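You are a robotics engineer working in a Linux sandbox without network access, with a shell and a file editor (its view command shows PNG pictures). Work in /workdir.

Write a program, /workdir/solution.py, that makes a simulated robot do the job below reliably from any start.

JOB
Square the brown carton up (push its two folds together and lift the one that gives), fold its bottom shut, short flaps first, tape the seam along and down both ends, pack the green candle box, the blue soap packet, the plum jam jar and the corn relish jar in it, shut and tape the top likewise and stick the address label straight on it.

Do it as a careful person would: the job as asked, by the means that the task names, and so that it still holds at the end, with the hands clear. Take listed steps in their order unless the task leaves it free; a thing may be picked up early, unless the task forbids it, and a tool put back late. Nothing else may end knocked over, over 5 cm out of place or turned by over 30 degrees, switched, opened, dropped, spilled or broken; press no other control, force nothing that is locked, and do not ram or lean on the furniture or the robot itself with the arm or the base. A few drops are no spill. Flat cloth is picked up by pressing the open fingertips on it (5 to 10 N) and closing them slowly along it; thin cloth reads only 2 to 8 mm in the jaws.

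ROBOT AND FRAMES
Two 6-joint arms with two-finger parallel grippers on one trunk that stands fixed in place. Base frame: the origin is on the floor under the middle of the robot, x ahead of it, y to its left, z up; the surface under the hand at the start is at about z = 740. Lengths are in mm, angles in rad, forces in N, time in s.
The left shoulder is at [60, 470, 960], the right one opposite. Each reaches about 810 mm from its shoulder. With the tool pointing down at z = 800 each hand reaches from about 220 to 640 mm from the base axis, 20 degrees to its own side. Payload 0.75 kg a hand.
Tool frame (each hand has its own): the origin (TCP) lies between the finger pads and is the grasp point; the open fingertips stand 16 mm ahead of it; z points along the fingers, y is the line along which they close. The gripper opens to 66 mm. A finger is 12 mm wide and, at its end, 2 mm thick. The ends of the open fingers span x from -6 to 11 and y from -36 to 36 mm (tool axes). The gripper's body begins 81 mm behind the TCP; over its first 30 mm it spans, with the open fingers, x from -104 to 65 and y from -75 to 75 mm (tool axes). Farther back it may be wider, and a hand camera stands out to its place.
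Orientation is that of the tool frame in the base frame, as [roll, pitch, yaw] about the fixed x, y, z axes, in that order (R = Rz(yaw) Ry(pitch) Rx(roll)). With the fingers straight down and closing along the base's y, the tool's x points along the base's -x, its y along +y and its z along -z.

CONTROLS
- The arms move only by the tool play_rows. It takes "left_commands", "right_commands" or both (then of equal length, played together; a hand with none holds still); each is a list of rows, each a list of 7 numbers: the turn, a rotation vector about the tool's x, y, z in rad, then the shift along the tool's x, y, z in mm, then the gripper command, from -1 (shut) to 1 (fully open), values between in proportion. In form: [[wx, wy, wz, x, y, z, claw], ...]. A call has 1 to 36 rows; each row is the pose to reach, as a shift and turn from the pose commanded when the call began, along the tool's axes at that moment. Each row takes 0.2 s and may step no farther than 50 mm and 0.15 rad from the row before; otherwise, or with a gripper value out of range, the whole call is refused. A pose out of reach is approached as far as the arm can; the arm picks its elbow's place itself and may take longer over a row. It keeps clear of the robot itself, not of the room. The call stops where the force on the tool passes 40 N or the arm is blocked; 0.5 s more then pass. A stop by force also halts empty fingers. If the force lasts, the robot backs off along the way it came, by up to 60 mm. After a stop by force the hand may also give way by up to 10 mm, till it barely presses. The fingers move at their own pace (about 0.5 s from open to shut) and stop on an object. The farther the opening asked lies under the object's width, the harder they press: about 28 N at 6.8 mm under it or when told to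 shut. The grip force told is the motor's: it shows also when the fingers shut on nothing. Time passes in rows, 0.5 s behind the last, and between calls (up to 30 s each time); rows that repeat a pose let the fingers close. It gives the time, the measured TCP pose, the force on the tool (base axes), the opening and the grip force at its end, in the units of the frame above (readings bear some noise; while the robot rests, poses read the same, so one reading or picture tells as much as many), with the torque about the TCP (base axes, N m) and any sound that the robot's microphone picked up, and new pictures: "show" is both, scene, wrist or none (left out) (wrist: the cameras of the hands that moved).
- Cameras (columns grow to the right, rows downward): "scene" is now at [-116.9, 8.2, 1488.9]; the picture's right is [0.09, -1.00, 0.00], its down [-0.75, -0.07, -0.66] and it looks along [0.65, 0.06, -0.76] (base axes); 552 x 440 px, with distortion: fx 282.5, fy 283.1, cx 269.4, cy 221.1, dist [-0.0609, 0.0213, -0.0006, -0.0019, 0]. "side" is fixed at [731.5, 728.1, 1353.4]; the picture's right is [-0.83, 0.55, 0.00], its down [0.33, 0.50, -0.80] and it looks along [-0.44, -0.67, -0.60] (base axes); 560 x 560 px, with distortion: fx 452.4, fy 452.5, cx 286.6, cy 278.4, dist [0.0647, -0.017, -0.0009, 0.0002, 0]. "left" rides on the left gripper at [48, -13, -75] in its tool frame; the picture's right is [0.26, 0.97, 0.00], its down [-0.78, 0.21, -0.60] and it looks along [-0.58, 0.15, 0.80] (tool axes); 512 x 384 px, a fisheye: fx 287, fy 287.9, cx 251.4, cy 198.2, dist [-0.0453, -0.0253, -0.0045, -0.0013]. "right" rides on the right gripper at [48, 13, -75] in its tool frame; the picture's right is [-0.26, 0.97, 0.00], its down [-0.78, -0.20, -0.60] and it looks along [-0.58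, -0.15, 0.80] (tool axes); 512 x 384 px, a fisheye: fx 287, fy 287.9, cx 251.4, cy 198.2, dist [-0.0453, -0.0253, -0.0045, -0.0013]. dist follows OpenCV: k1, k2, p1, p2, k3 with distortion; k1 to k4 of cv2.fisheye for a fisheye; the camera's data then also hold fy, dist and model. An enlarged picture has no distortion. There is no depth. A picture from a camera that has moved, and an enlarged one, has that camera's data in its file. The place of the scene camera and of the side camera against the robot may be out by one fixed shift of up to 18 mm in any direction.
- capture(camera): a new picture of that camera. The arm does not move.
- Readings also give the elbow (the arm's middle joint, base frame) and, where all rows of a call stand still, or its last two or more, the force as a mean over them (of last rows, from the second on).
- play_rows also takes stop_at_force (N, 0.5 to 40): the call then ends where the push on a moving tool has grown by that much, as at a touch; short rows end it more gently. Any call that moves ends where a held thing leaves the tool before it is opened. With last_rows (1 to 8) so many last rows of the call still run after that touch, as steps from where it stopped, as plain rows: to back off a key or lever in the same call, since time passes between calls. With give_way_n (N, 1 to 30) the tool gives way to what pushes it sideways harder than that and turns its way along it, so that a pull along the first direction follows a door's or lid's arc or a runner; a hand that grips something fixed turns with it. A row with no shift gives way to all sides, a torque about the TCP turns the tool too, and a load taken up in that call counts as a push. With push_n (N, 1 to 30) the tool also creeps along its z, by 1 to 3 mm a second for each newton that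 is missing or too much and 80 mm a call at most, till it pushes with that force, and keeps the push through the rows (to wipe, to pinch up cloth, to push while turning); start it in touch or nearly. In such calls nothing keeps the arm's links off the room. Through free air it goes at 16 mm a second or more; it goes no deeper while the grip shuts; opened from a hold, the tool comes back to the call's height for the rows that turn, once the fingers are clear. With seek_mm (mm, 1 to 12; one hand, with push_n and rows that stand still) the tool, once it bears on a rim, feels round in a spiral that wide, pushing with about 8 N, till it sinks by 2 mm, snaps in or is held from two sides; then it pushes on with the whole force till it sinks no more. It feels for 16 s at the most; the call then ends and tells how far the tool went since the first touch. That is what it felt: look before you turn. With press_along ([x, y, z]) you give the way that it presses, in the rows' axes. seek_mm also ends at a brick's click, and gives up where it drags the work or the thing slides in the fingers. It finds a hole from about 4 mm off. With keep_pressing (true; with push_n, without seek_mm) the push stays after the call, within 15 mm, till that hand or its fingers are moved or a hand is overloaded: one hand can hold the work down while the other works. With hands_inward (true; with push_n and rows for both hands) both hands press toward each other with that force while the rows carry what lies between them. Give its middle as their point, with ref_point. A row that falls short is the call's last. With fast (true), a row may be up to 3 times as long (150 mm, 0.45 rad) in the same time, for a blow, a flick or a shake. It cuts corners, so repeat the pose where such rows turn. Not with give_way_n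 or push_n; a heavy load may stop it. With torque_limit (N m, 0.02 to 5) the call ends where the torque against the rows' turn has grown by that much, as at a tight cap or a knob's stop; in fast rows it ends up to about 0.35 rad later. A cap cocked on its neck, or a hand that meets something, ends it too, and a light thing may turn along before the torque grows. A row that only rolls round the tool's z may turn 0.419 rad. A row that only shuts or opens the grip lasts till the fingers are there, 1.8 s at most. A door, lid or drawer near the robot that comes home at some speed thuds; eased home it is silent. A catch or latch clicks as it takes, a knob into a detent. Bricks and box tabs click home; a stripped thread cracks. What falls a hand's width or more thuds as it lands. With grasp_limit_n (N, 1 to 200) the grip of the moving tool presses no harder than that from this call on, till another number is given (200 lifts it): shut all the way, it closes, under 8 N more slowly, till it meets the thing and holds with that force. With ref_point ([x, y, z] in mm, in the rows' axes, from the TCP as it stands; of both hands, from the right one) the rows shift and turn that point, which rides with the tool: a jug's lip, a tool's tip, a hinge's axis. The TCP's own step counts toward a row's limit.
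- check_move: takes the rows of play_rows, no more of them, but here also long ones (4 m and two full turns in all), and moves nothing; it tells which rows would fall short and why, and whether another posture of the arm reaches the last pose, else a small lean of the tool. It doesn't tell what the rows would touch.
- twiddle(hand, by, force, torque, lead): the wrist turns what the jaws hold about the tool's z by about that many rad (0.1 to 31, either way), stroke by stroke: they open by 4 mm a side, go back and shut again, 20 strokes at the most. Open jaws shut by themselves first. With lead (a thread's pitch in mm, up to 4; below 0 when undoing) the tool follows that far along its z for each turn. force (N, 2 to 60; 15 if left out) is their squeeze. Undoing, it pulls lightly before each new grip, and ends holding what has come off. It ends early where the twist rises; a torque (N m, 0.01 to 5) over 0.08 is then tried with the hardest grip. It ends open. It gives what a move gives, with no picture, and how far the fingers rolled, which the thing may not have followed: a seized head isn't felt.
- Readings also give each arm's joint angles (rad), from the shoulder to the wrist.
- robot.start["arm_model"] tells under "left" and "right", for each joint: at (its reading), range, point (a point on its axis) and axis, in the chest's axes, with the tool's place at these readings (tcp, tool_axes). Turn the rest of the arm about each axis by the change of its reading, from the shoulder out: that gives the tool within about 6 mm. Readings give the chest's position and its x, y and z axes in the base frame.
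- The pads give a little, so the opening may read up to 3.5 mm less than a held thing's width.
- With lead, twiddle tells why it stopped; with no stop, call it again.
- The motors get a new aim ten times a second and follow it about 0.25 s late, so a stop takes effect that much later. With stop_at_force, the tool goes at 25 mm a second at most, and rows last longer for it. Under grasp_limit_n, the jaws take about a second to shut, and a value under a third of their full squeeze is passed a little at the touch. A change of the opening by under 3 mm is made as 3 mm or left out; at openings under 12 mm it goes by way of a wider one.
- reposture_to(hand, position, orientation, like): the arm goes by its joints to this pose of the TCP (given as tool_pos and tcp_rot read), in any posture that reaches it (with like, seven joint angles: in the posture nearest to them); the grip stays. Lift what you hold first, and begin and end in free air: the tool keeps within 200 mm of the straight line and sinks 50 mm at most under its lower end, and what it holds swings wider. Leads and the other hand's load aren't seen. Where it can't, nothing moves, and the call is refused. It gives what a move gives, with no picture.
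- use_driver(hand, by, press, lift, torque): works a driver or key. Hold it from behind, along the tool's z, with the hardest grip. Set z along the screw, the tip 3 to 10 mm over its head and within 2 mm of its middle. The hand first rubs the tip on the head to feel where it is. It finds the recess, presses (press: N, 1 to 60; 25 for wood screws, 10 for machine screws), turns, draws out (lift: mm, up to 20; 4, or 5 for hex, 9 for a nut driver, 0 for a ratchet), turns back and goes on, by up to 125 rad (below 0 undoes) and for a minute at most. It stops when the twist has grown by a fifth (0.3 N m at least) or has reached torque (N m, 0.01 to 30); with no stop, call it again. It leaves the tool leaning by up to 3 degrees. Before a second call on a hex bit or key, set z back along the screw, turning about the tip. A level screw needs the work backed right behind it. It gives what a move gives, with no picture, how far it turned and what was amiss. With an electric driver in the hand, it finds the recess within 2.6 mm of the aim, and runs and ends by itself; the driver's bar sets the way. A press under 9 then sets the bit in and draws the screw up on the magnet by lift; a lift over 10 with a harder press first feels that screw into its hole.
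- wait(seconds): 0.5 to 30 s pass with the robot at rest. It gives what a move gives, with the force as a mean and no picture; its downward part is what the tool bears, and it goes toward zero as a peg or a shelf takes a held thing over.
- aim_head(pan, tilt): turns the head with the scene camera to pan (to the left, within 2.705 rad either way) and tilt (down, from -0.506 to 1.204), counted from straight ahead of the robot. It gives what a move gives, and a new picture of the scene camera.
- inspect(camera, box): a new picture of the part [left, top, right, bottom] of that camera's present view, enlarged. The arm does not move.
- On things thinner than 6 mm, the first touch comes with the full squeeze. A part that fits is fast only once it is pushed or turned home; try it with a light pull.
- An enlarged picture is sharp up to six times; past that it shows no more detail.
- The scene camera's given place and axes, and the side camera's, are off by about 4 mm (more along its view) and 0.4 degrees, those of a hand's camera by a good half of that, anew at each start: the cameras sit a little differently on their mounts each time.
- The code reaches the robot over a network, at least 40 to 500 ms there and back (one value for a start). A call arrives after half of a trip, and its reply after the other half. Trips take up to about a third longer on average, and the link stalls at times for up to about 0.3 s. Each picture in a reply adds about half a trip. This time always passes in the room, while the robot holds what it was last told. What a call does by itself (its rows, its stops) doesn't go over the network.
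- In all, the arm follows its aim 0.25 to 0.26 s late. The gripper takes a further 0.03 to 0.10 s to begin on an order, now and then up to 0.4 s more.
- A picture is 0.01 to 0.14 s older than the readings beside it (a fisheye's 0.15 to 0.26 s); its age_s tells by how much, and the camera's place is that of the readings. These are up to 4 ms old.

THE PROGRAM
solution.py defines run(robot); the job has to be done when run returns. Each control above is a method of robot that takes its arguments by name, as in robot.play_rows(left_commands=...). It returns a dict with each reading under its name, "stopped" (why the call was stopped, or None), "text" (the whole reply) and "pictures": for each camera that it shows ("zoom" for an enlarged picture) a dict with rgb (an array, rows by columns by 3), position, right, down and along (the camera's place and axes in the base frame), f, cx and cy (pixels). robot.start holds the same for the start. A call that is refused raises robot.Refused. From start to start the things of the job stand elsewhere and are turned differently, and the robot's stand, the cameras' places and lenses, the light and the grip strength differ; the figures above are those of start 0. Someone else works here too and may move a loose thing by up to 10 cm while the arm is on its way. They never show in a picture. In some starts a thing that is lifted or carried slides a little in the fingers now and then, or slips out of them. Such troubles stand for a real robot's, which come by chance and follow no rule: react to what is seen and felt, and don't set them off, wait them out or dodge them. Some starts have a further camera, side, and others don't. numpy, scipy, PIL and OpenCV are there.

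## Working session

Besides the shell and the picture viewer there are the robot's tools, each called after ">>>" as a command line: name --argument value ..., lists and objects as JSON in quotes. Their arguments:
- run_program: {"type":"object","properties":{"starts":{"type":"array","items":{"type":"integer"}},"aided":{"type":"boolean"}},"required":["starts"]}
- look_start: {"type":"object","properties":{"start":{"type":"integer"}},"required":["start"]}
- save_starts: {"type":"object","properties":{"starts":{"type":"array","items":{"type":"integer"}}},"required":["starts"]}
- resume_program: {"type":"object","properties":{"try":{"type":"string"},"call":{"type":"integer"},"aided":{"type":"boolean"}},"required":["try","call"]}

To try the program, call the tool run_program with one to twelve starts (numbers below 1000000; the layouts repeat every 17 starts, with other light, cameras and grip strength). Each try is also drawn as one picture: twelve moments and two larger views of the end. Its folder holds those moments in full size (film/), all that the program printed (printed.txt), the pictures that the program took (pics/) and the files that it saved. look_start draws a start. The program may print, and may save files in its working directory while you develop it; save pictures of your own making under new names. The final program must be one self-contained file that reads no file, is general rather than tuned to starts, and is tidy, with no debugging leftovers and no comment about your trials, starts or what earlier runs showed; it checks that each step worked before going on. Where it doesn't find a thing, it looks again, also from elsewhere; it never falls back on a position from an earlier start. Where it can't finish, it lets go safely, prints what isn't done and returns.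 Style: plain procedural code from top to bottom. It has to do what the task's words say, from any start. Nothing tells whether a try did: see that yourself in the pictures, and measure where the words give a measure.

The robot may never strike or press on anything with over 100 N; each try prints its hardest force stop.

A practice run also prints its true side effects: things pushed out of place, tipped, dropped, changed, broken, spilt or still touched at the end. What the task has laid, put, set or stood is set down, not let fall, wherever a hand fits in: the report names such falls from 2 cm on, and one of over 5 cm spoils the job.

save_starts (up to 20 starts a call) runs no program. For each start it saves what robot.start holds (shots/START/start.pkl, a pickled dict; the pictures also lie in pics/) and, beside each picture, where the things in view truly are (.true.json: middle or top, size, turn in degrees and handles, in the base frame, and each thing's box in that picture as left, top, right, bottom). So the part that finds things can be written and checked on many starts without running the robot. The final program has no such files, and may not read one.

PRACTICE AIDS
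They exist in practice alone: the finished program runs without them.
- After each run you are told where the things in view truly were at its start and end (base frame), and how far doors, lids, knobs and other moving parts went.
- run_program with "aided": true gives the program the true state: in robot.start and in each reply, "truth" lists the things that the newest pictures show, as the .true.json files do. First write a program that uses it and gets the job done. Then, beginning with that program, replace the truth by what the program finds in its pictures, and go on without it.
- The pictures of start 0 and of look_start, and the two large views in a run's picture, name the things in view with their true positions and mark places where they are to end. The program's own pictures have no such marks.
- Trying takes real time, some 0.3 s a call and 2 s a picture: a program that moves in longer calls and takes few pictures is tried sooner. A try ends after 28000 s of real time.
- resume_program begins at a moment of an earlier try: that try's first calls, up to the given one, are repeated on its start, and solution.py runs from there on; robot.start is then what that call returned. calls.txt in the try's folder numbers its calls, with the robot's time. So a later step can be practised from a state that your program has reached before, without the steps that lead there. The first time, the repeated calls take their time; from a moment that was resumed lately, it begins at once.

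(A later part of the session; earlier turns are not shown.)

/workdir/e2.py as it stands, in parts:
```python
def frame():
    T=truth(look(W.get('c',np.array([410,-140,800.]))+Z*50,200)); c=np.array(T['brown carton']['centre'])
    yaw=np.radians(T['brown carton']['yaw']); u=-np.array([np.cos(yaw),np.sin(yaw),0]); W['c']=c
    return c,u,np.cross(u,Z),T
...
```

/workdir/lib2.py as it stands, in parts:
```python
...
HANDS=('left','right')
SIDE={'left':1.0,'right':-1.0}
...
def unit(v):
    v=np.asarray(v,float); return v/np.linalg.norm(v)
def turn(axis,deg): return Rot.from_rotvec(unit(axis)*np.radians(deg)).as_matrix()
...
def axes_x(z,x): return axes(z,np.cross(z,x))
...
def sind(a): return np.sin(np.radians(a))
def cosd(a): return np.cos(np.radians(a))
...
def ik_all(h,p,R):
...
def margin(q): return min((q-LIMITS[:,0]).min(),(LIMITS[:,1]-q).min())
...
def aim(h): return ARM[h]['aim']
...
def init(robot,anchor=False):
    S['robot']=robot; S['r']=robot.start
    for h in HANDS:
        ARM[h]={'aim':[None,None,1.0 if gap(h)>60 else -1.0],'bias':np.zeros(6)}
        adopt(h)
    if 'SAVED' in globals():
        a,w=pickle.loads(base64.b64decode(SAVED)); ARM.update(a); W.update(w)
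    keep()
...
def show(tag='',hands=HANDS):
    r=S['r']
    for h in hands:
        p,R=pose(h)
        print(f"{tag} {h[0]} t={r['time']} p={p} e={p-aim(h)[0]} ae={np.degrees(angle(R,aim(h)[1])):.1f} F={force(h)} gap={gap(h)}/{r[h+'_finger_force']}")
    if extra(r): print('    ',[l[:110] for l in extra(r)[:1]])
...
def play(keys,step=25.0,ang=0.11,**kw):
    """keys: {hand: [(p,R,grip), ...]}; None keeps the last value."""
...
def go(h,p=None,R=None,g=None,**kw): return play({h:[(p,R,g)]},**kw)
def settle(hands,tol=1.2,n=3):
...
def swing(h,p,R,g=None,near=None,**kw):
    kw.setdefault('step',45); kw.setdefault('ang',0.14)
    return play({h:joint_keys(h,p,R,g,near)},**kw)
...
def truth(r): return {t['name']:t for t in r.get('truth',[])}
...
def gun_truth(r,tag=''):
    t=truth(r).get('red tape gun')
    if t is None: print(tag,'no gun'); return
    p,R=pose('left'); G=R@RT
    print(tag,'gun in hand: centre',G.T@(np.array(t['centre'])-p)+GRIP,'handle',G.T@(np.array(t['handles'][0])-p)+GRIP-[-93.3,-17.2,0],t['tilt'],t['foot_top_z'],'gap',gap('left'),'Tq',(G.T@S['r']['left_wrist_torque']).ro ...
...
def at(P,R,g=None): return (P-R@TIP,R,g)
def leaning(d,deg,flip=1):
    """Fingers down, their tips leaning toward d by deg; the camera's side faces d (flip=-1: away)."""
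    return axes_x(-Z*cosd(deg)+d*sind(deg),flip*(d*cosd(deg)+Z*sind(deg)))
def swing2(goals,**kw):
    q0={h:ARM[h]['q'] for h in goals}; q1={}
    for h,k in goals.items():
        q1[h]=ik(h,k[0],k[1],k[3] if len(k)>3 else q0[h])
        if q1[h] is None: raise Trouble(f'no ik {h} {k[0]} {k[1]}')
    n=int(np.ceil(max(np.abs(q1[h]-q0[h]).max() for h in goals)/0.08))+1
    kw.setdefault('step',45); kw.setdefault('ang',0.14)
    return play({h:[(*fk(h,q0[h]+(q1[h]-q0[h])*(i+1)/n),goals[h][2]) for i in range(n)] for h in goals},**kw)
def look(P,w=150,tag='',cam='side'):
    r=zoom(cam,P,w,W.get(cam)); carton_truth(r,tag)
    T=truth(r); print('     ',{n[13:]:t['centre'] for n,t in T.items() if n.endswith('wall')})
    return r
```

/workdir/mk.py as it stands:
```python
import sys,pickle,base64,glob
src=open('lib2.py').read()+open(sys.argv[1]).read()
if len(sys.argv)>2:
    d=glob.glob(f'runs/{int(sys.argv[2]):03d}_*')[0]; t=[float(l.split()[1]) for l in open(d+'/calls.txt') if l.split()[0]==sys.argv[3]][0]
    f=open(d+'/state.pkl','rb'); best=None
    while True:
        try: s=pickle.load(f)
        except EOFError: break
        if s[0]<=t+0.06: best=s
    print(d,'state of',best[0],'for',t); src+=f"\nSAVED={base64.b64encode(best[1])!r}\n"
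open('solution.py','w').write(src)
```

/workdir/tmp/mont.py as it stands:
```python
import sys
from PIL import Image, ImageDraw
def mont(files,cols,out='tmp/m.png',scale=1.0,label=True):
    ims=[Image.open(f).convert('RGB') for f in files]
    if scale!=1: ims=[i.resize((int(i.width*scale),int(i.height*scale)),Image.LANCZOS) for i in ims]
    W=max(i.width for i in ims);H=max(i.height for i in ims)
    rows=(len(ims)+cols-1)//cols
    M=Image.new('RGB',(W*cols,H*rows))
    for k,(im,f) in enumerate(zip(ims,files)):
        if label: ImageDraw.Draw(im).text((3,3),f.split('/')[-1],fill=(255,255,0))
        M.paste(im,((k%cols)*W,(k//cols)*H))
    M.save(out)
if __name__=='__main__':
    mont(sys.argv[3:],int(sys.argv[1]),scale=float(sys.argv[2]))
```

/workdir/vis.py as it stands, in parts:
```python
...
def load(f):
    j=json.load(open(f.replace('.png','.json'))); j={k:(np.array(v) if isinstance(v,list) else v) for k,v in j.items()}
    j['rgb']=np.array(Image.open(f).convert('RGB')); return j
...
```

View /workdir/tmp/m.png

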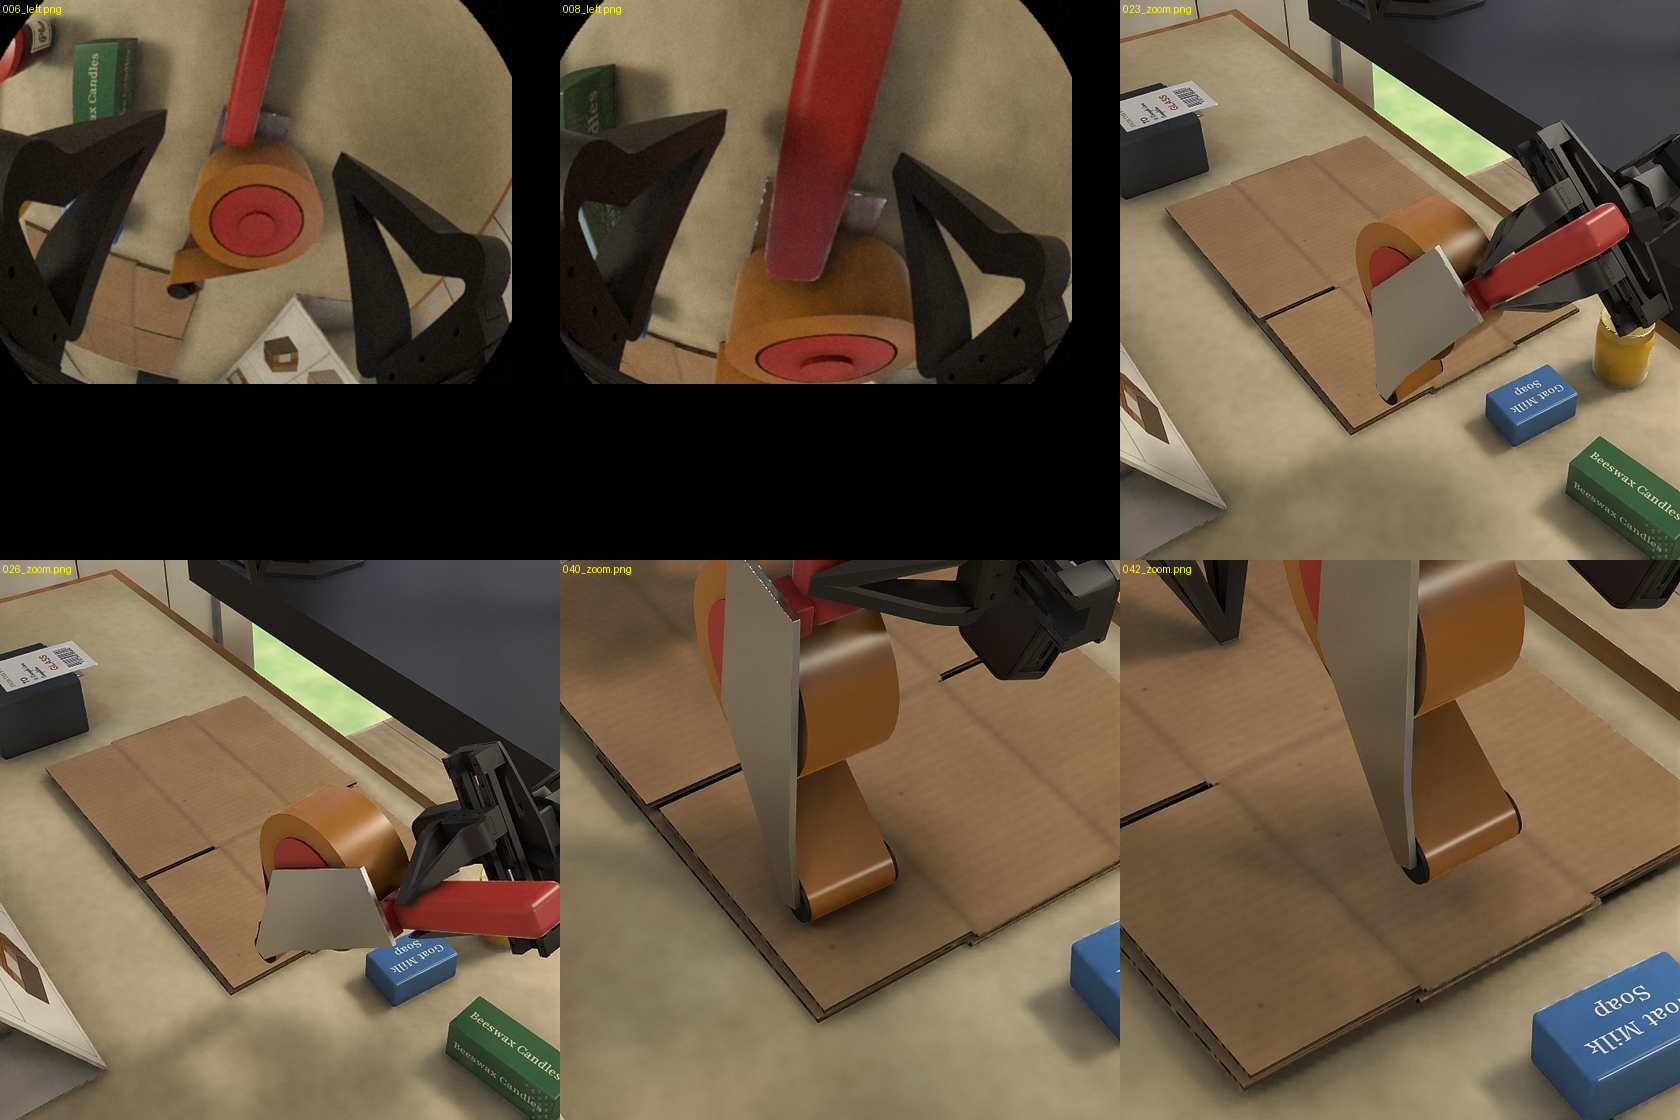

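```bash
cd /workdir && cat > tmp/lay.py <<'EOF'
import json,glob,numpy as np
def things(n):
    T={}
    for f in glob.glob(f'/workdir/shots/{n}/pics/*.true.json'):
        for t in json.load(open(f))['things']: T[t['name']]=t
    return T
if __name__=='__main__':
  for n in range(17):
    T=things(n); c=np.array(T['brown carton']['centre']); y=np.radians(T['brown carton']['yaw']); u=-np.array([np.cos(y),np.sin(y),0]); a=np.cross(u,[0,0,1])
    s=f"{n:2d} c=({c[0]:.0f},{c[1]:.0f}) {np.degrees(y)+90:+.0f} L=({(c+120*u)[0]:.0f},{(c+120*u)[1]:.0f}) R=({(c-290*u)[0]:.0f},{(c-290*u)[1]:.0f})"
    for k,m in (('green candle box','cb'),('blue soap packet','so'),('plum jam jar','pl'),('corn relish jar','co'),('red tape gun','gun'),('address label','lab')):
        if k in T:
            p=np.array(T[k]['centre']); s+=f" {m}({p[0]:.0f},{p[1]:.0f}"+(f",{T[k]['yaw']:.0f})" if m in('cb','so','gun','lab') else ')')
    print(s, 'side' if glob.glob(f'/workdir/shots/{n}/pics/*side.png') else '')
EOF
python3 tmp/lay.py
cat > tmp/plan.py <<'EOF'
import sys; sys.path.insert(0,'/workdir/tmp')
from lay import *; import cv2
ims=[]
for n in range(17):
    im=np.full((330,480,3),255,np.uint8); T=things(n)
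    def px(p): return (int(240-p[1]*0.4),int(330-(p[0]-50)*0.4))
    def rect(c,l,w,yaw,col):
        y=np.radians(yaw); e=np.array([np.cos(y),np.sin(y)]); f=np.array([-e[1],e[0]])
        cv2.polylines(im,[np.array([px(np.array(c[:2])+i*l/2*e+j*w/2*f) for i,j in((1,1),(1,-1),(-1,-1),(-1,1))])],True,col,1)
    c=np.array(T['brown carton']['centre']); yw=T['brown carton']['yaw']; y=np.radians(yw); u=-np.array([np.cos(y),np.sin(y),0])
    rect(c-85*u,410,271,yw,(0,80,160)); rect(c-85*u,410,101,yw,(0,80,160))
    for k,col in (('green candle box',(0,140,0)),('blue soap packet',(255,0,0)),('red tape gun',(0,0,255)),('address label',(0,0,0))):
        if k in T: t=T[k]; rect(t['centre'],*t['size'][:2],t['yaw'],col)
    t=T['address label']; y=np.radians(t['yaw']+90); rect(np.array(t['centre'])+26*np.array([np.cos(y),np.sin(y),0]),120,118,t['yaw'],(90,90,90))
    for k in ('plum jam jar','corn relish jar'): cv2.circle(im,px(T[k]['centre']),10,(128,0,128))
    cv2.line(im,px((172,600)),px((172,-600)),(0,0,0)); cv2.circle(im,px((60,470)),4,(0,0,0)); cv2.circle(im,px((60,-470)),4,(0,0,0))
    cv2.line(im,px((c[0]+258,200)),px((c[0]+258,-200)),(180,180,180))
    cv2.putText(im,str(n),(5,20),0,0.7,(0,0,0)); cv2.rectangle(im,(0,0),(479,329),(0,0,0)); ims.append(im)
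ims+=[np.full_like(ims[0],255)]*3
cv2.imwrite('/workdir/tmp/m.png',np.vstack([np.hstack(ims[i:i+4]) for i in range(0,20,4)]))
EOF
python3 tmp/plan.py
```

```text
 0 c=(330,102) +5 L=(320,222) R=(355,-187) cb(404,404,-83) so(418,279,7) pl(293,464) co(319,370) gun(596,426,-77) lab(419,-360,-74) side
 1 c=(415,105) +0 L=(415,225) R=(415,-185) cb(333,484,-99) so(410,298,-4) pl(335,375) co(324,295) gun(550,406,-82) lab(495,-300,-90) side
 2 c=(426,11) +4 L=(418,131) R=(446,-278) cb(463,357,-48) so(468,209,14) pl(332,316) co(377,233) gun(609,350,-82) lab(472,-403,-129) side
 3 c=(415,5) +0 L=(415,125) R=(415,-285) cb(415,325,98) so(410,198,-4) pl(311,368) co(305,205) gun(550,306,-82) lab(495,-400,-90) side
 4 c=(339,39) +13 L=(312,156) R=(404,-244) cb(309,364,-99) so(314,245,4) pl(228,348) co(223,235) lab(408,-361,-88) side
 5 c=(315,105) +0 L=(315,225) R=(315,-185) cb(301,426,119) so(302,311,-111) pl(205,405) co(205,305) gun(450,406,-82) lab(395,-300,-90) side
 6 c=(306,-20) -3 L=(312,100) R=(291,-310) cb(287,407,162) so(327,176,84) pl(253,296) co(242,206) gun(498,318,-81) lab(434,-411,-126) side
 7 c=(403,64) +0 L=(403,184) R=(403,-226) cb(413,453,-109) so(441,319,-40) pl(288,420) co(305,323) gun(586,428,-95) lab(471,-297,-98) side
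 8 c=(447,-31) +22 L=(402,80) R=(556,-300) cb(499,329,-92) so(513,203,61) pl(382,314) co(398,206) gun(654,310,-82) lab(656,-368,-80) side
 9 c=(466,-82) -19 L=(505,31) R=(372,-356) cb(473,333,-102) so(472,110,-12) pl(369,322) co(360,135) lab(574,-412,-79) side
10 c=(458,-57) -3 L=(464,63) R=(443,-347) cb(422,253,-20) so(459,398,127) pl(347,357) co(340,148) gun(620,272,-94) lab(463,-422,-121) side
11 c=(322,52) +10 L=(301,170) R=(372,-234) cb(359,437,-92) so(363,340,-1) pl(282,440) co(273,312) gun(517,445,-100) lab(407,-308,-123) side
12 c=(393,115) +1 L=(391,235) R=(398,-175) cb(403,466,85) so(370,341,16) pl(307,489) co(279,276) gun(551,402,-88) lab(428,-322,-59) side
13 c=(468,83) -19 L=(507,196) R=(374,-191) cb(461,463,-77) so(373,302,78) pl(478,327) co(337,486) lab(430,-314,-68) side
14 c=(348,-29) +12 L=(323,88) R=(408,-313) cb(390,375,84) so(288,239,179) pl(315,392) co(335,171) lab(536,-420,-112) side
15 c=(345,48) +15 L=(314,164) R=(420,-232) cb(300,455,-8) so(450,298,-113) pl(313,335) co(274,252) gun(586,379,-81) lab(401,-343,-126) side
16 c=(359,124) +2 L=(355,244) R=(369,-166) cb(450,439,-88) so(396,326,16) pl(299,486) co(288,373) lab(448,-246,-77) side
```

View /workdir/tmp/m.png

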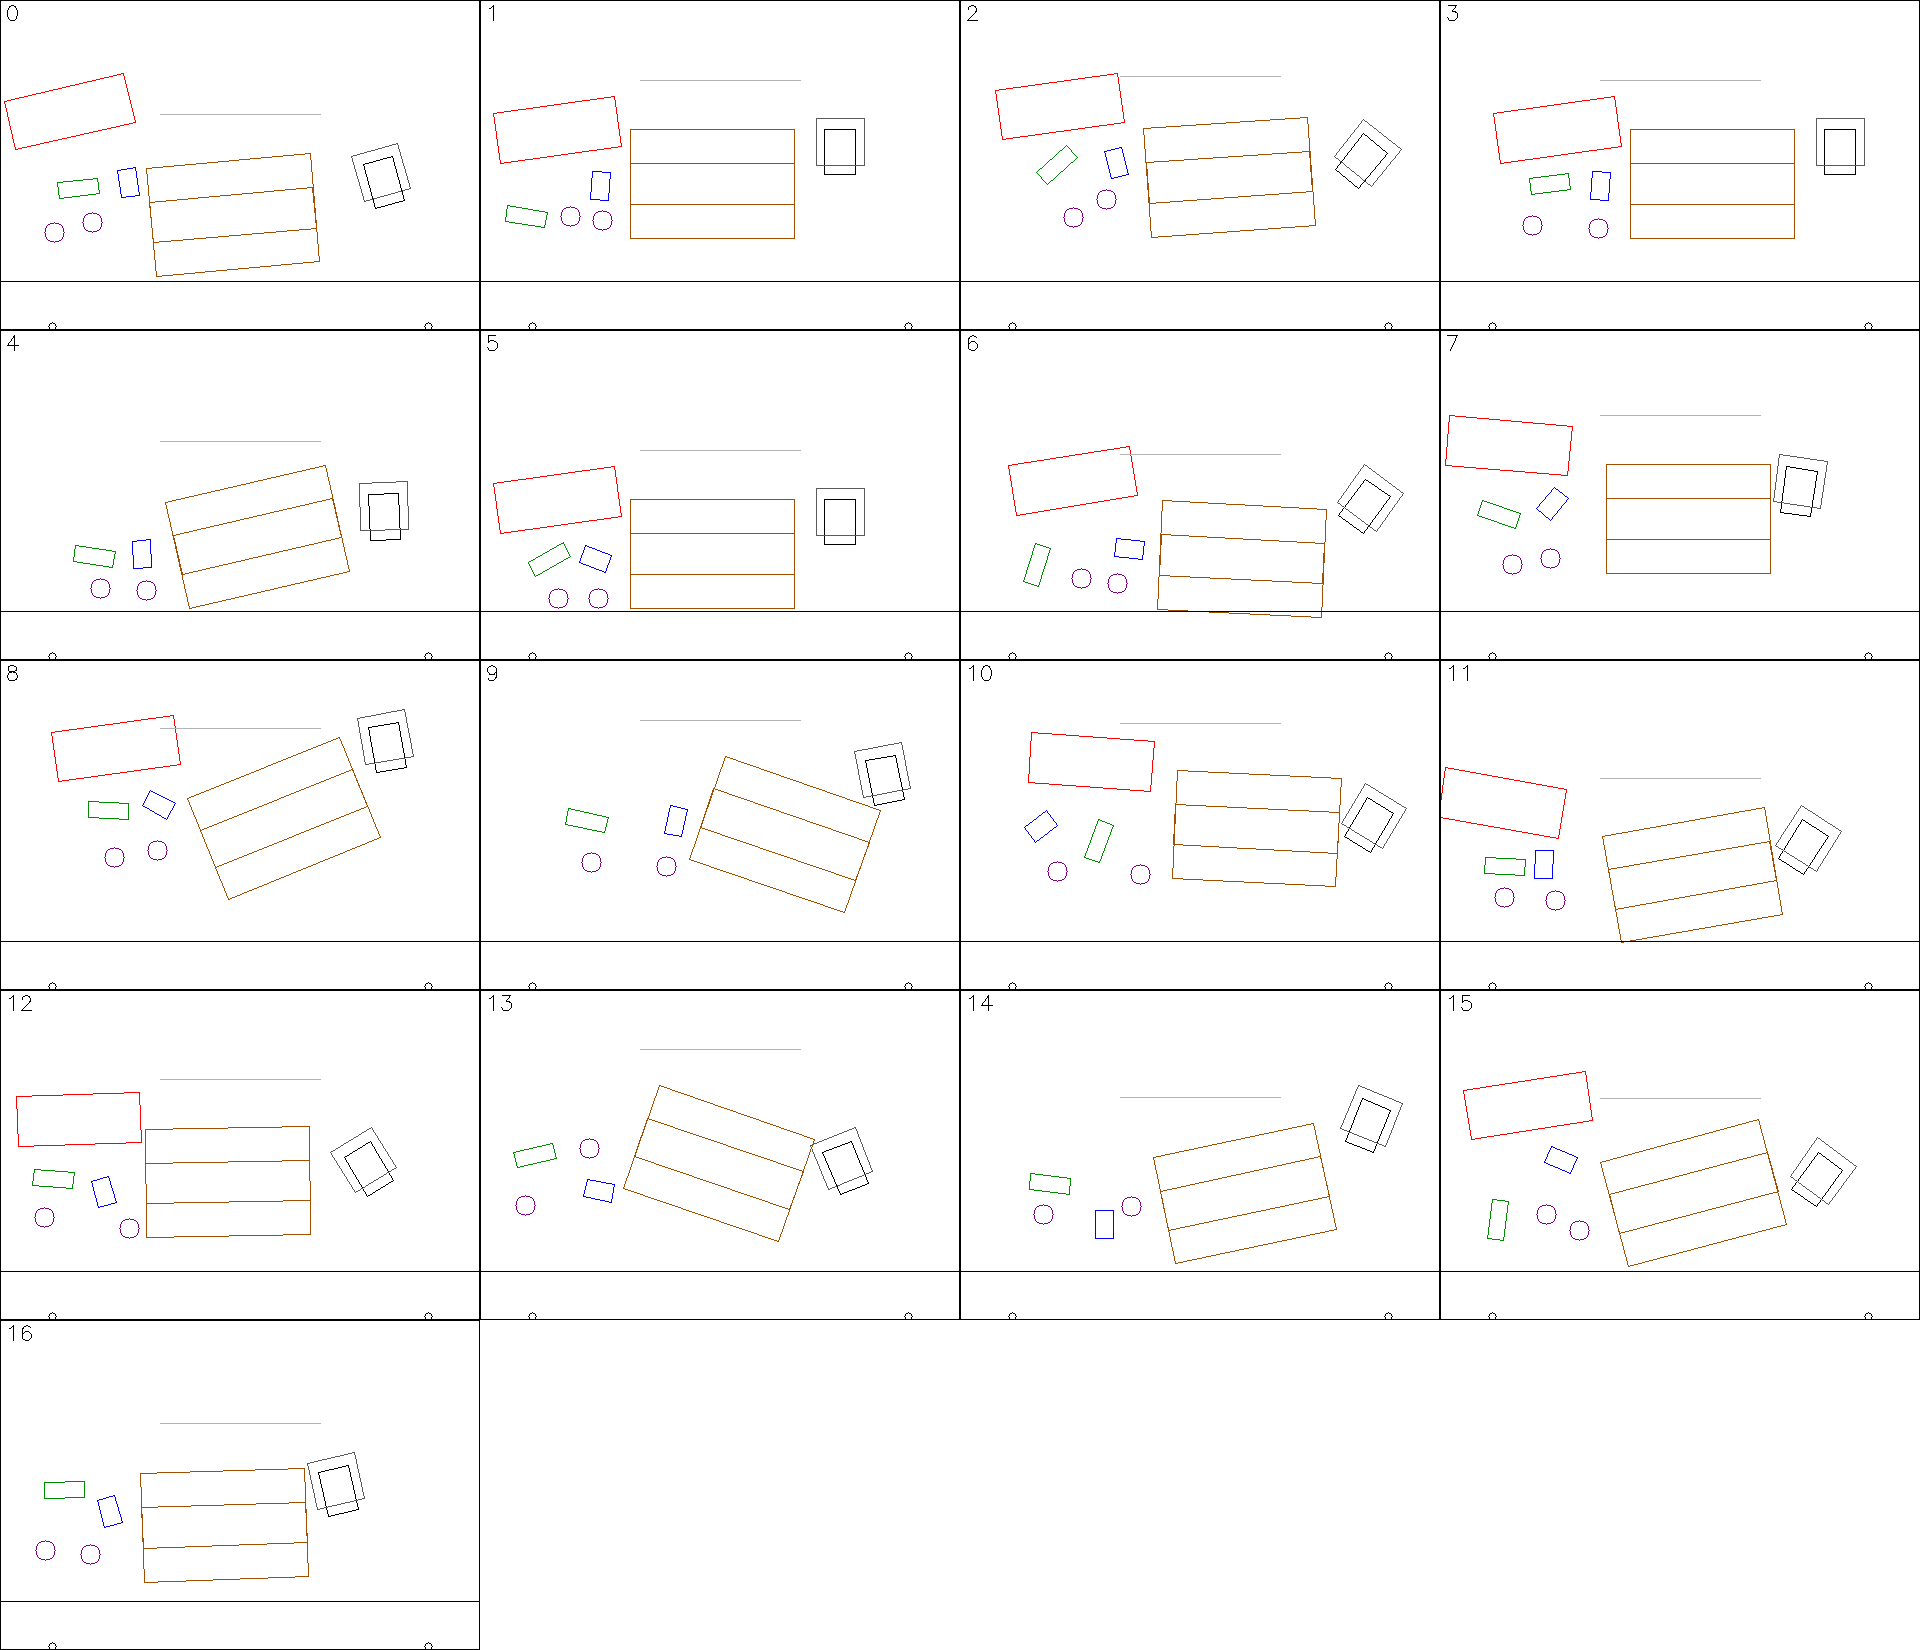

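```bash
cd /workdir
cat > e2.py <<'EOF'
def frame():
    T=truth(look(W.get('c',np.array([410,-140,800.]))+Z*50,200)); c=np.array(T['brown carton']['centre'])
    yaw=np.radians(T['brown carton']['yaw']); u=-np.array([np.cos(yaw),np.sin(yaw),0]); W['c']=c
    return c,u,np.cross(u,Z),T
def run(robot):
    init(robot)
    c,u,a,T=frame()
    R=leaning(unit([.6,.8,0]),25); P=c+85*u-20*a; P[2]=916
    go('right',aim('right')[0]+Z*30,g=-1); swing('right',*at(P+Z*40,R,-1)); go('right',*at(P-Z*7,R),step=8); show('hold')
    H=c+120*u-47*a; H[2]=828
    def key(f,off=0,r=66):
        d=-a*cosd(f)-u*sind(f); n=u*cosd(f)-a*sind(f); y=np.interp(f,[0,90,140],[10,50,75])
        z=(-u*cosd(y)+a*sind(y))*cosd(8)-Z*sind(8)
        return at(H+r*d+(3+off)*n,axes_x(z,-Z),-1)
    go('left',*key(10,10)); settle(['left']); show('beside')
    for top in (90,125):
        play({'left':[key(f) for f in np.linspace(30,top,8)]},step=12); show(f'top {top}'); frame()
        play({'left':[key(f,4) for f in np.linspace(top,20,8)]},step=12); show('free'); frame()
    go('left',aim('left')[0]+u*60+Z*40)
    c,u,a,T=frame(); H=c+20*u-51*a; H[2]=914
    def top(f,off=0,r=60):
        d=-a*cosd(f)-Z*sind(f); n=Z*cosd(f)-a*sind(f); y=np.interp(f,[0,90],[0,35])
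        z=unit(-Z*cosd(y)+a*sind(y)-0.5*u)
        return at(H+r*d+(3+off)*n,axes_x(z,a),-1)
    go('left',aim('left')[0]+Z*130); swing('left',*top(0,40)); go('left',*top(0,5)); settle(['left'])
    last=0
    for f in (15,30,50,70):
        play({'left':[top(g) for g in np.linspace(last,f,4)]},step=8); show(f'long {f}'); frame(); last=f
    play({'left':[top(g,6) for g in np.linspace(f,0,6)]},step=12); frame()
EOF
tail -3 runs/027_start3/calls.txt; python3 mk.py e2.py 27 52
```

```text
50 106.9 s inspect
51 110.6 s play_rows
52 110.8 s inspect
runs/027_start3 state of 110.6 for 110.8
```

>>> resume_program --try "027_start3" --call 52 --aided true

```text
start 3: the program crashed; ended at 145 s after 20 calls; force stops 0; side effects: farm carton back is still touched; picture: runs/028_start3/film.png
truly, at the start (base frame, mm): brown carton middle [415.0, 5.0, 742.0], turned -90.0 degrees; green candle box middle [415.0, 325.0, 760.0], turned 98.0 degrees; brown carton inside top [370.0, 5.0, 828.0], turned -90.0 degrees; blue soap packet middle [410.0, 198.0, 755.0], turned -4.0 degrees; plum jam jar middle [311.0, 368.0, 773.0], turned 159.0 degrees; corn relish jar middle [305.0, 205.0, 773.0], turned -90.0 degrees; address label middle [495.0, -400.0, 815.0], turned -90.0 degrees; red tape gun middle [550.0, 306.0, 769.0], turned -82.0 degrees; brown carton front bottom flap middle [321.0, 5.0, 742.0], turned to 0.0 degrees (shut 90.0, open 0.0); brown carton left bottom flap middle [325.0, 40.0, 749.0], turned to 0.0 degrees (shut 90.0, open 0.0); brown carton back bottom flap middle [321.0, -165.0, 752.0], turned to 0.0 degrees (shut 90.0, open 0.0); brown carton left wall middle [415.0, 40.0, 749.0], turned to 2.0 degrees (shut 90.0, open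 0.0); brown carton back wall middle [415.0, -165.0, 752.0], turned to 178.0 degrees (shut 90.0, open 0.0); brown carton left top flap middle [505.0, 40.0, 749.0], turned to 0.0 degrees (shut 90.0, open 0.0); brown carton front top flap middle [509.0, 5.0, 742.0], turned to 0.0 degrees (shut 90.0, open 0.0); brown carton back top flap middle [509.0, -165.0, 752.0], turned to 0.0 degrees (shut 90.0, open 0.0)
truly, at the end (base frame, mm): brown carton middle [524.0, -137.0, 742.0], turned -78.0 degrees; green candle box middle [415.0, 325.0, 760.0], turned 98.0 degrees; brown carton inside top [481.0, -147.0, 829.0], turned -78.0 degrees; blue soap packet middle [468.0, 235.0, 755.0], turned -4.0 degrees; plum jam jar middle [311.0, 368.0, 773.0], turned 159.0 degrees; corn relish jar middle [305.0, 205.0, 773.0], turned -90.0 degrees; address label middle [495.0, -400.0, 815.0], turned -90.0 degrees; brown carton back bottom flap middle [434.0, -164.0, 914.0], turned to 1.5 degrees (shut 90.0, open 0.0); brown carton left bottom flap middle [425.0, -65.0, 828.0], turned to 37.5 degrees (shut 90.0, open 0.0); brown carton back wall middle [526.0, -144.0, 915.0], turned to 92.4 degrees (shut 90.0, open 0.0); brown carton left wall middle [499.0, -22.0, 829.0], turned to 87.6 degrees (shut 90.0, open 0.0); brown carton back top flap middle [617.0, -124.0, 915.0], turned to 0.0 degrees (shut 90.0, open 0.0); brown carton left top flap middle [587.0, -3.0, 829.0], turned to 0.0 degrees (shut 90.0, open 0.0); brown carton front bottom flap middle [433.0, -157.0, 742.0], turned to 0.0 degrees (shut 90.0, open 0.0); brown carton right bottom flap middle [463.0, -279.0, 828.0], turned to -0.0 degrees (shut 90.0, open 0.0); brown carton right wall middle [551.0, -260.0, 829.0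], turned to 87.6 degrees (shut 90.0, open 0.0)
truly, parts that move: brown carton front bottom flap turns from 90 (shut) to 0 (open) degrees: 0 at the start, -0.9 to 0.4 on the way, 0 at the end; brown carton left bottom flap turns from 90 (shut) to 0 (open) degrees: 0 at the start, 0 to 73.5 on the way, 37.5 at the end; brown carton back bottom flap turns from 90 (shut) to 0 (open) degrees: 0 at the start, -0.9 to 1.5 on the way, 1.5 at the end; brown carton left wall turns from 90 (shut) to 0 (open) degrees: 2 at the start, 2 to 100.4 on the way, 87.6 at the end; brown carton back wall turns from 90 (shut) to 0 (open) degrees: 178 at the start, 79.6 to 178 on the way, 92.4 at the end; brown carton left top flap turns from 90 (shut) to 0 (open) degrees: 0 at the start, 0 to 0 on the way, 0 at the end; brown carton front top flap turns from 90 (shut) to 0 (open) degrees: 0 at the start, 0 to 0.4 on the way, 0.3 at the end; brown carton back top flap turns from 90 (shut) to 0 (open) degrees: 0 at the start, 0 to 0 on the way, 0 at the end
0 z=[740.0, 743.0]  bbf=2 btf=0 bw=93 fbf=-0 ftf=0 lbf=50 ltf=0 lw=87 rbf=-0
      {'back wall': [507.0, -150.0, 915.0], 'left wall': [493.0, -25.0, 829.0]}
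free l t=133.2 p=[376.1   4.4 836.2] e=[1.3 0.4 1. ] ae=0.4 F=[-3.   2.3  2.2] gap=0.0/18.3
free r t=133.2 p=[459.4 -60.3 931.1] e=[6.  0.4 9.7] ae=2.5 F=[1.6 0.4 4.9] gap=0.0/19.2
 TRUTH c=[507.0, -142.0, 742.0] yaw=-83.0 tilt=0 z=[740.0, 744.0]  bbf=2 btf=0 bw=93 fbf=0 lbf=37 ltf=0 lw=87 rbf=-0 rw=87
      {'back wall': [507.0, -150.0, 915.0], 'left wall': [493.0, -25.0, 829.0], 'right wall': [521.0, -267.0, 829.0]}
top 125 l t=137.4 p=[439.3 -72.1 836. ] e=[-11.8  -7.2   0.8] ae=2.1 F=[-7.   2.9  2.4] gap=0.0/17.9
top 125 r t=137.4 p=[459.1 -60.1 931.1] e=[5.7 0.6 9.7] ae=2.6 F=[2.8 0.2 5.2] gap=0.0/19.0
 TRUTH c=[524.0, -138.0, 742.0] yaw=-78.0 tilt=0 z=[740.0, 744.0]  bbf=2 btf=0 bw=92 fbf=0 ftf=0 lbf=71 ltf=0 lw=88 rbf=-0
      {'left wall': [499.0, -22.0, 829.0], 'back wall': [526.0, -144.0, 915.0]}
free l t=141.3 p=[375.1   2.2 836.5] e=[ 0.3 -1.8  1.3] ae=0.7 F=[-3.3  1.6  3.1] gap=0.0/18.7
free r t=141.3 p=[458.8 -60.  931. ] e=[5.4 0.7 9.6] ae=2.5 F=[ 1.3 -0.4  6.1] gap=0.0/19.1
 TRUTH c=[524.0, -137.0, 742.0] yaw=-78.0 tilt=0 z=[740.0, 744.0]  bbf=2 btf=0 bw=92 fbf=0 lbf=38 ltf=0 lw=88 rbf=-0 rw=88
      {'back wall': [526.0, -144.0, 915.0], 'left wall': [499.0, -22.0, 829.0], 'right wall': [551.0, -260.0, 829.0]}
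 TRUTH c=[524.0, -137.0, 742.0] yaw=-78.0 tilt=0 z=[740.0, 744.0]  bbf=2 btf=0 bw=92 fbf=0 lbf=38 ltf=0 lw=88 rbf=-0 rw=88
      {'back wall': [526.0, -144.0, 915.0], 'left wall': [499.0, -22.0, 829.0], 'right wall': [551.0, -260.0, 829.0]}
Traceback (most recent call last):
  File "solution.py", line 234, in run
    go('left',aim('left')[0]+Z*130); swing('left',*top(0,40)); go('left',*top(0,5)); settle(['left'])
                                     ~~~~~^^^^^^^^^^^^^^^^^^^
  File "solution.py", line 146, in swing
    return play({h:joint_keys(h,p,R,g,near)},**kw)
                   ~~~~~~~~~~^^^^^^^^^^^^^^
  File "solution.py", line 141, in joint_keys
    if q1 is None: raise Trouble(f'no ik {h} {p} {R}')
                   ^^^^^^^^^^^^^^^^^^^^^^^^^^^^^^^^^^^
<run_path>.Trouble: no ik left [ 404.9 -134.6  971.3] [[ 1.   0.2  0.1]
 [ 0.2 -0.9 -0.4]
 [ 0.   0.4 -0.9]]
```

```bash
cd /workdir && grep -v "^      {" runs/028_start3/printed.txt | cut -c1-200 | head -12; python3 tmp/mont.py 3 0.8 $(ls runs/028_start3/pics/*zoom.png | tail -6)
```

```text
 TRUTH c=[459.0, -139.0, 742.0] yaw=-104.0 tilt=0 z=[740.0, 744.0]  bbf=2 bw=95 fbf=-1 lbf=36 lw=85 rbf=-0 rtf=-0 rw=85
hold l t=123.8 p=[307.1 -11.5 869. ] e=[2.  0.2 0. ] ae=0.3 F=[-0.8  1.1 -0.4] gap=0.0/18.8
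hold r t=123.8 p=[454.4 -56.7 930.7] e=[1.  4.  9.3] ae=2.0 F=[-0.2  1.9  8.5] gap=0.0/19.0
beside l t=127.9 p=[377.   21.7 834. ] e=[-0.4  0.2 -1.2] ae=0.2 F=[ 1.9 -1.4 -3.2] gap=0.0/18.5
beside r t=127.9 p=[454.4 -56.5 930.7] e=[1.  4.2 9.3] ae=2.2 F=[1.  1.1 7.9] gap=0.0/19.1
top 90 l t=130.8 p=[407.4 -66.  835.2] e=[-7.2 -3.7  0. ] ae=1.3 F=[-7.2  5.3  3.1] gap=0.0/18.1
top 90 r t=130.8 p=[459.6 -60.5 931.1] e=[6.2 0.2 9.7] ae=2.5 F=[2.6 0.  6.1] gap=0.0/19.0
 TRUTH c=[506.0, -142.0, 742.0] yaw=-83.0 tilt=0 z=[740.0, 743.0]  bbf=2 btf=0 bw=93 fbf=-0 ftf=0 lbf=50 ltf=0 lw=87 rbf=-0
free l t=133.2 p=[376.1   4.4 836.2] e=[1.3 0.4 1. ] ae=0.4 F=[-3.   2.3  2.2] gap=0.0/18.3
free r t=133.2 p=[459.4 -60.3 931.1] e=[6.  0.4 9.7] ae=2.5 F=[1.6 0.4 4.9] gap=0.0/19.2
 TRUTH c=[507.0, -142.0, 742.0] yaw=-83.0 tilt=0 z=[740.0, 744.0]  bbf=2 btf=0 bw=93 fbf=0 lbf=37 ltf=0 lw=87 rbf=-0 rw=87
top 125 l t=137.4 p=[439.3 -72.1 836. ] e=[-11.8  -7.2   0.8] ae=2.1 F=[-7.   2.9  2.4] gap=0.0/17.9
```

View /workdir/tmp/m.png

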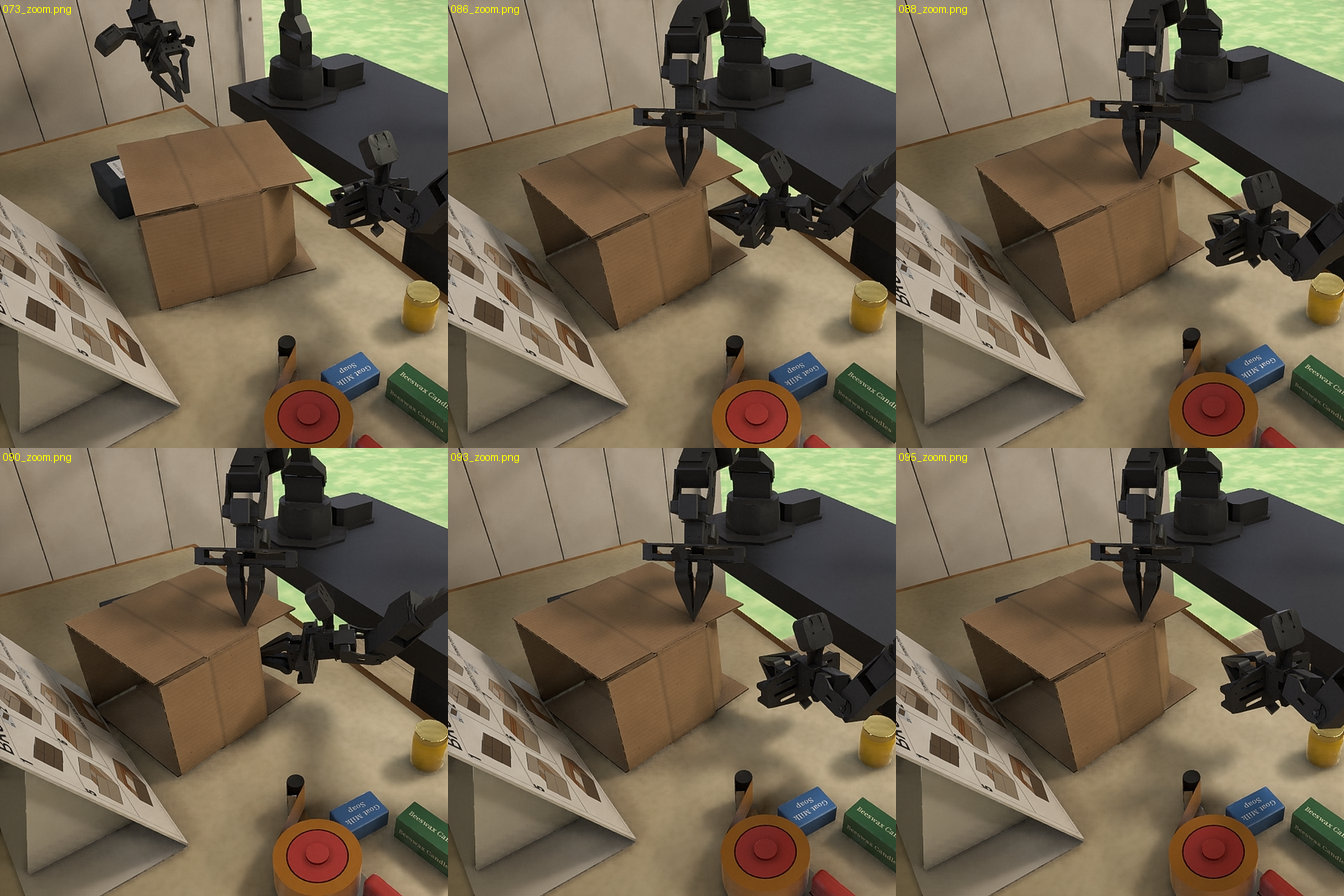

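```bash
cd /workdir
cat > e2.py <<'EOF'
def both(seq,**kw): return play({h:[k[h] for k in seq] for h in HANDS},**kw)
def walls(r):
    T=truth(r); return {n[13:]:np.array(t['centre']) for n,t in T.items() if n.startswith('brown carton')}
def run(robot):
    init(robot)
    r=look(np.array([450,-140,850.]),200); w=walls(r)
    C=(w['left wall']+w['right wall'])/2; u=unit(w['left wall']-w['right wall']); y0=np.degrees(np.arctan2(u[0],u[1]))
    def clamp(C,yaw,roll,half,tilt=0,off=0):
        out={}; B=turn(Z,-yaw)@turn(Y,roll)
        for h in HANDS:
            s=SIDE[h]; R=B@leaning(-s*Y,90-tilt,-1); R=turn(Z,off)@R
            out[h]=at(C+B@np.array([0,s*half,0]),R,0.7)
        return out
    play({'left':[(aim('left')[0]+u*40+Z*80,)],'right':[(aim('right')[0]+Z*30,)]})
    swing2(clamp(C+Z*100,y0,0,165,25)); both([clamp(C,y0,0,140,25)]); settle(HANDS); show('beside')
    both([clamp(C,y0,0,108,25)],step=6); show('clamp'); look(C,200)
    D=np.array([400,-60,930.])
    both([clamp(C+Z*50,y0,0,108,20),clamp(D,0,0,108,0)],step=12,ang=0.08); show('lifted'); look(D,200)
    both([clamp(D,0,r,108) for r in (30,60,90)],step=12); show('rolled'); look(D,200)
    D=np.array([385,-20,905.])
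    both([clamp(D,y,90,108,0,max(0,y-20)) for y in np.linspace(0,70,8)],step=12); show('yawed'); look(D,200)
    D[2]=872; both([clamp(D,70,90,108,0,50)],step=5); show('down'); look(D,200)
    both([clamp(D,70,90,135,0,50)],step=8)
    play({h:[(aim(h)[0]-aim(h)[1][:,2]*40+Z*60,)] for h in HANDS}); look(D,200)
EOF
python3 mk.py e2.py 27 52
cat > tmp/t.py <<'EOF'
from lib2 import *
def clamp(C,yaw,roll,half,tilt=0,off=0):
        out={}; B=turn(Z,-yaw)@turn(Y,roll)
        for h in HANDS:
            s=SIDE[h]; R=B@leaning(-s*Y,90-tilt,-1); R=turn(Z,off)@R
            out[h]=at(C+B@np.array([0,s*half,0]),R,0.7)
        return out
C=np.array([458,-146,829.]);D=np.array([400,-60,930.]);E=np.array([385,-20,880.])
for k in [clamp(C,14,0,140,25),clamp(D,0,0,108),clamp(D,0,45,108),clamp(D,0,90,108),clamp(E,30,90,108,0,10),clamp(E,70,90,108,0,50)]:
    for h in HANDS: print(h,k[h][0],[q.round(2).tolist() for q in ik_all(h,*k[h][:2]) if margin(q)>0])
EOF
PYTHONPATH=. python3 tmp/t.py
```

```text
runs/027_start3 state of 110.6 for 110.8Traceback (most recent call last):
  File "/workdir/tmp/t.py", line 1, in <module>
    from lib2 import *
  File "/workdir/lib2.py", line 1, in <module>
    import numpy as np, cv2, time, pickle, base64
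ModuleNotFoundError: No module named 'cv2'
```

```bash
cd /workdir && echo $PYTHONPATH; PYTHONPATH=$PYTHONPATH:. python3 tmp/t.py
```

```text
left [494.9   1.9 840.3] [[0.55, 1.06, 0.96, 1.28, 1.13, -1.89], [0.55, 1.06, 0.96, -1.87, -1.13, 1.26]]
right [ 421.1 -293.9  840.3] [[0.0, 0.49, 2.23, 1.6, 1.07, -2.67], [0.0, 0.49, 2.23, -1.54, -1.07, 0.48]]
left [400.  64. 935.] [[0.55, 0.6, 1.9, 2.02, 1.25, -2.57], [0.55, 0.6, 1.9, -1.12, -1.25, 0.57]]
right [ 400. -184.  935.] [[0.25, 0.51, 2.1, 1.79, 1.45, -2.62], [0.25, 0.51, 2.1, -1.36, -1.45, 0.52]]
left [403.5  64.  933.5] [[0.54, 0.61, 1.89, 2.02, 1.25, -1.78], [0.54, 0.61, 1.89, -1.12, -1.25, 1.36]]
right [ 403.5 -184.   933.5] [[0.25, 0.52, 2.08, 1.78, 1.45, -1.83], [0.25, 0.52, 2.08, -1.36, -1.45, 1.31]]
left [405.  64. 930.] [[0.54, 0.62, 1.88, 2.02, 1.26, -1.0], [0.54, 0.62, 1.88, -1.12, -1.26, 2.14]]
right [ 405. -184.  930.] [[0.25, 0.53, 2.08, 1.78, 1.45, -1.05], [0.25, 0.53, 2.08, -1.36, -1.45, 2.09]]
left [449.2  86.9 880. ] [[0.4, 0.95, 1.37, 1.61, 1.53, -0.76], [0.4, 0.95, 1.37, -1.53, -1.53, 2.39]]
right [ 330.2 -130.3  880. ] [[0.65, 0.58, 2.43, 2.56, 1.46, -1.5], [0.65, 0.58, 2.43, -0.58, -1.46, 1.64]]
left [496.7  30.3 880. ] [[0.46, 1.17, 0.89, 1.62, 1.47, -0.49], [0.46, 1.17, 0.89, -1.52, -1.47, 2.65]]
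right [282.7 -73.7 880. ] [[0.93, 0.59, 2.41, 2.85, 1.43, -1.53], [0.93, 0.59, 2.41, -0.29, -1.43, 1.61]]
```

```bash
cd /workdir && sed -i 's/D=np.array(\[385,-20,905.\])/D=np.array([375,0,905.])/' e2.py && python3 mk.py e2.py 27 52
```

```text
runs/027_start3 state of 110.6 for 110.8
```

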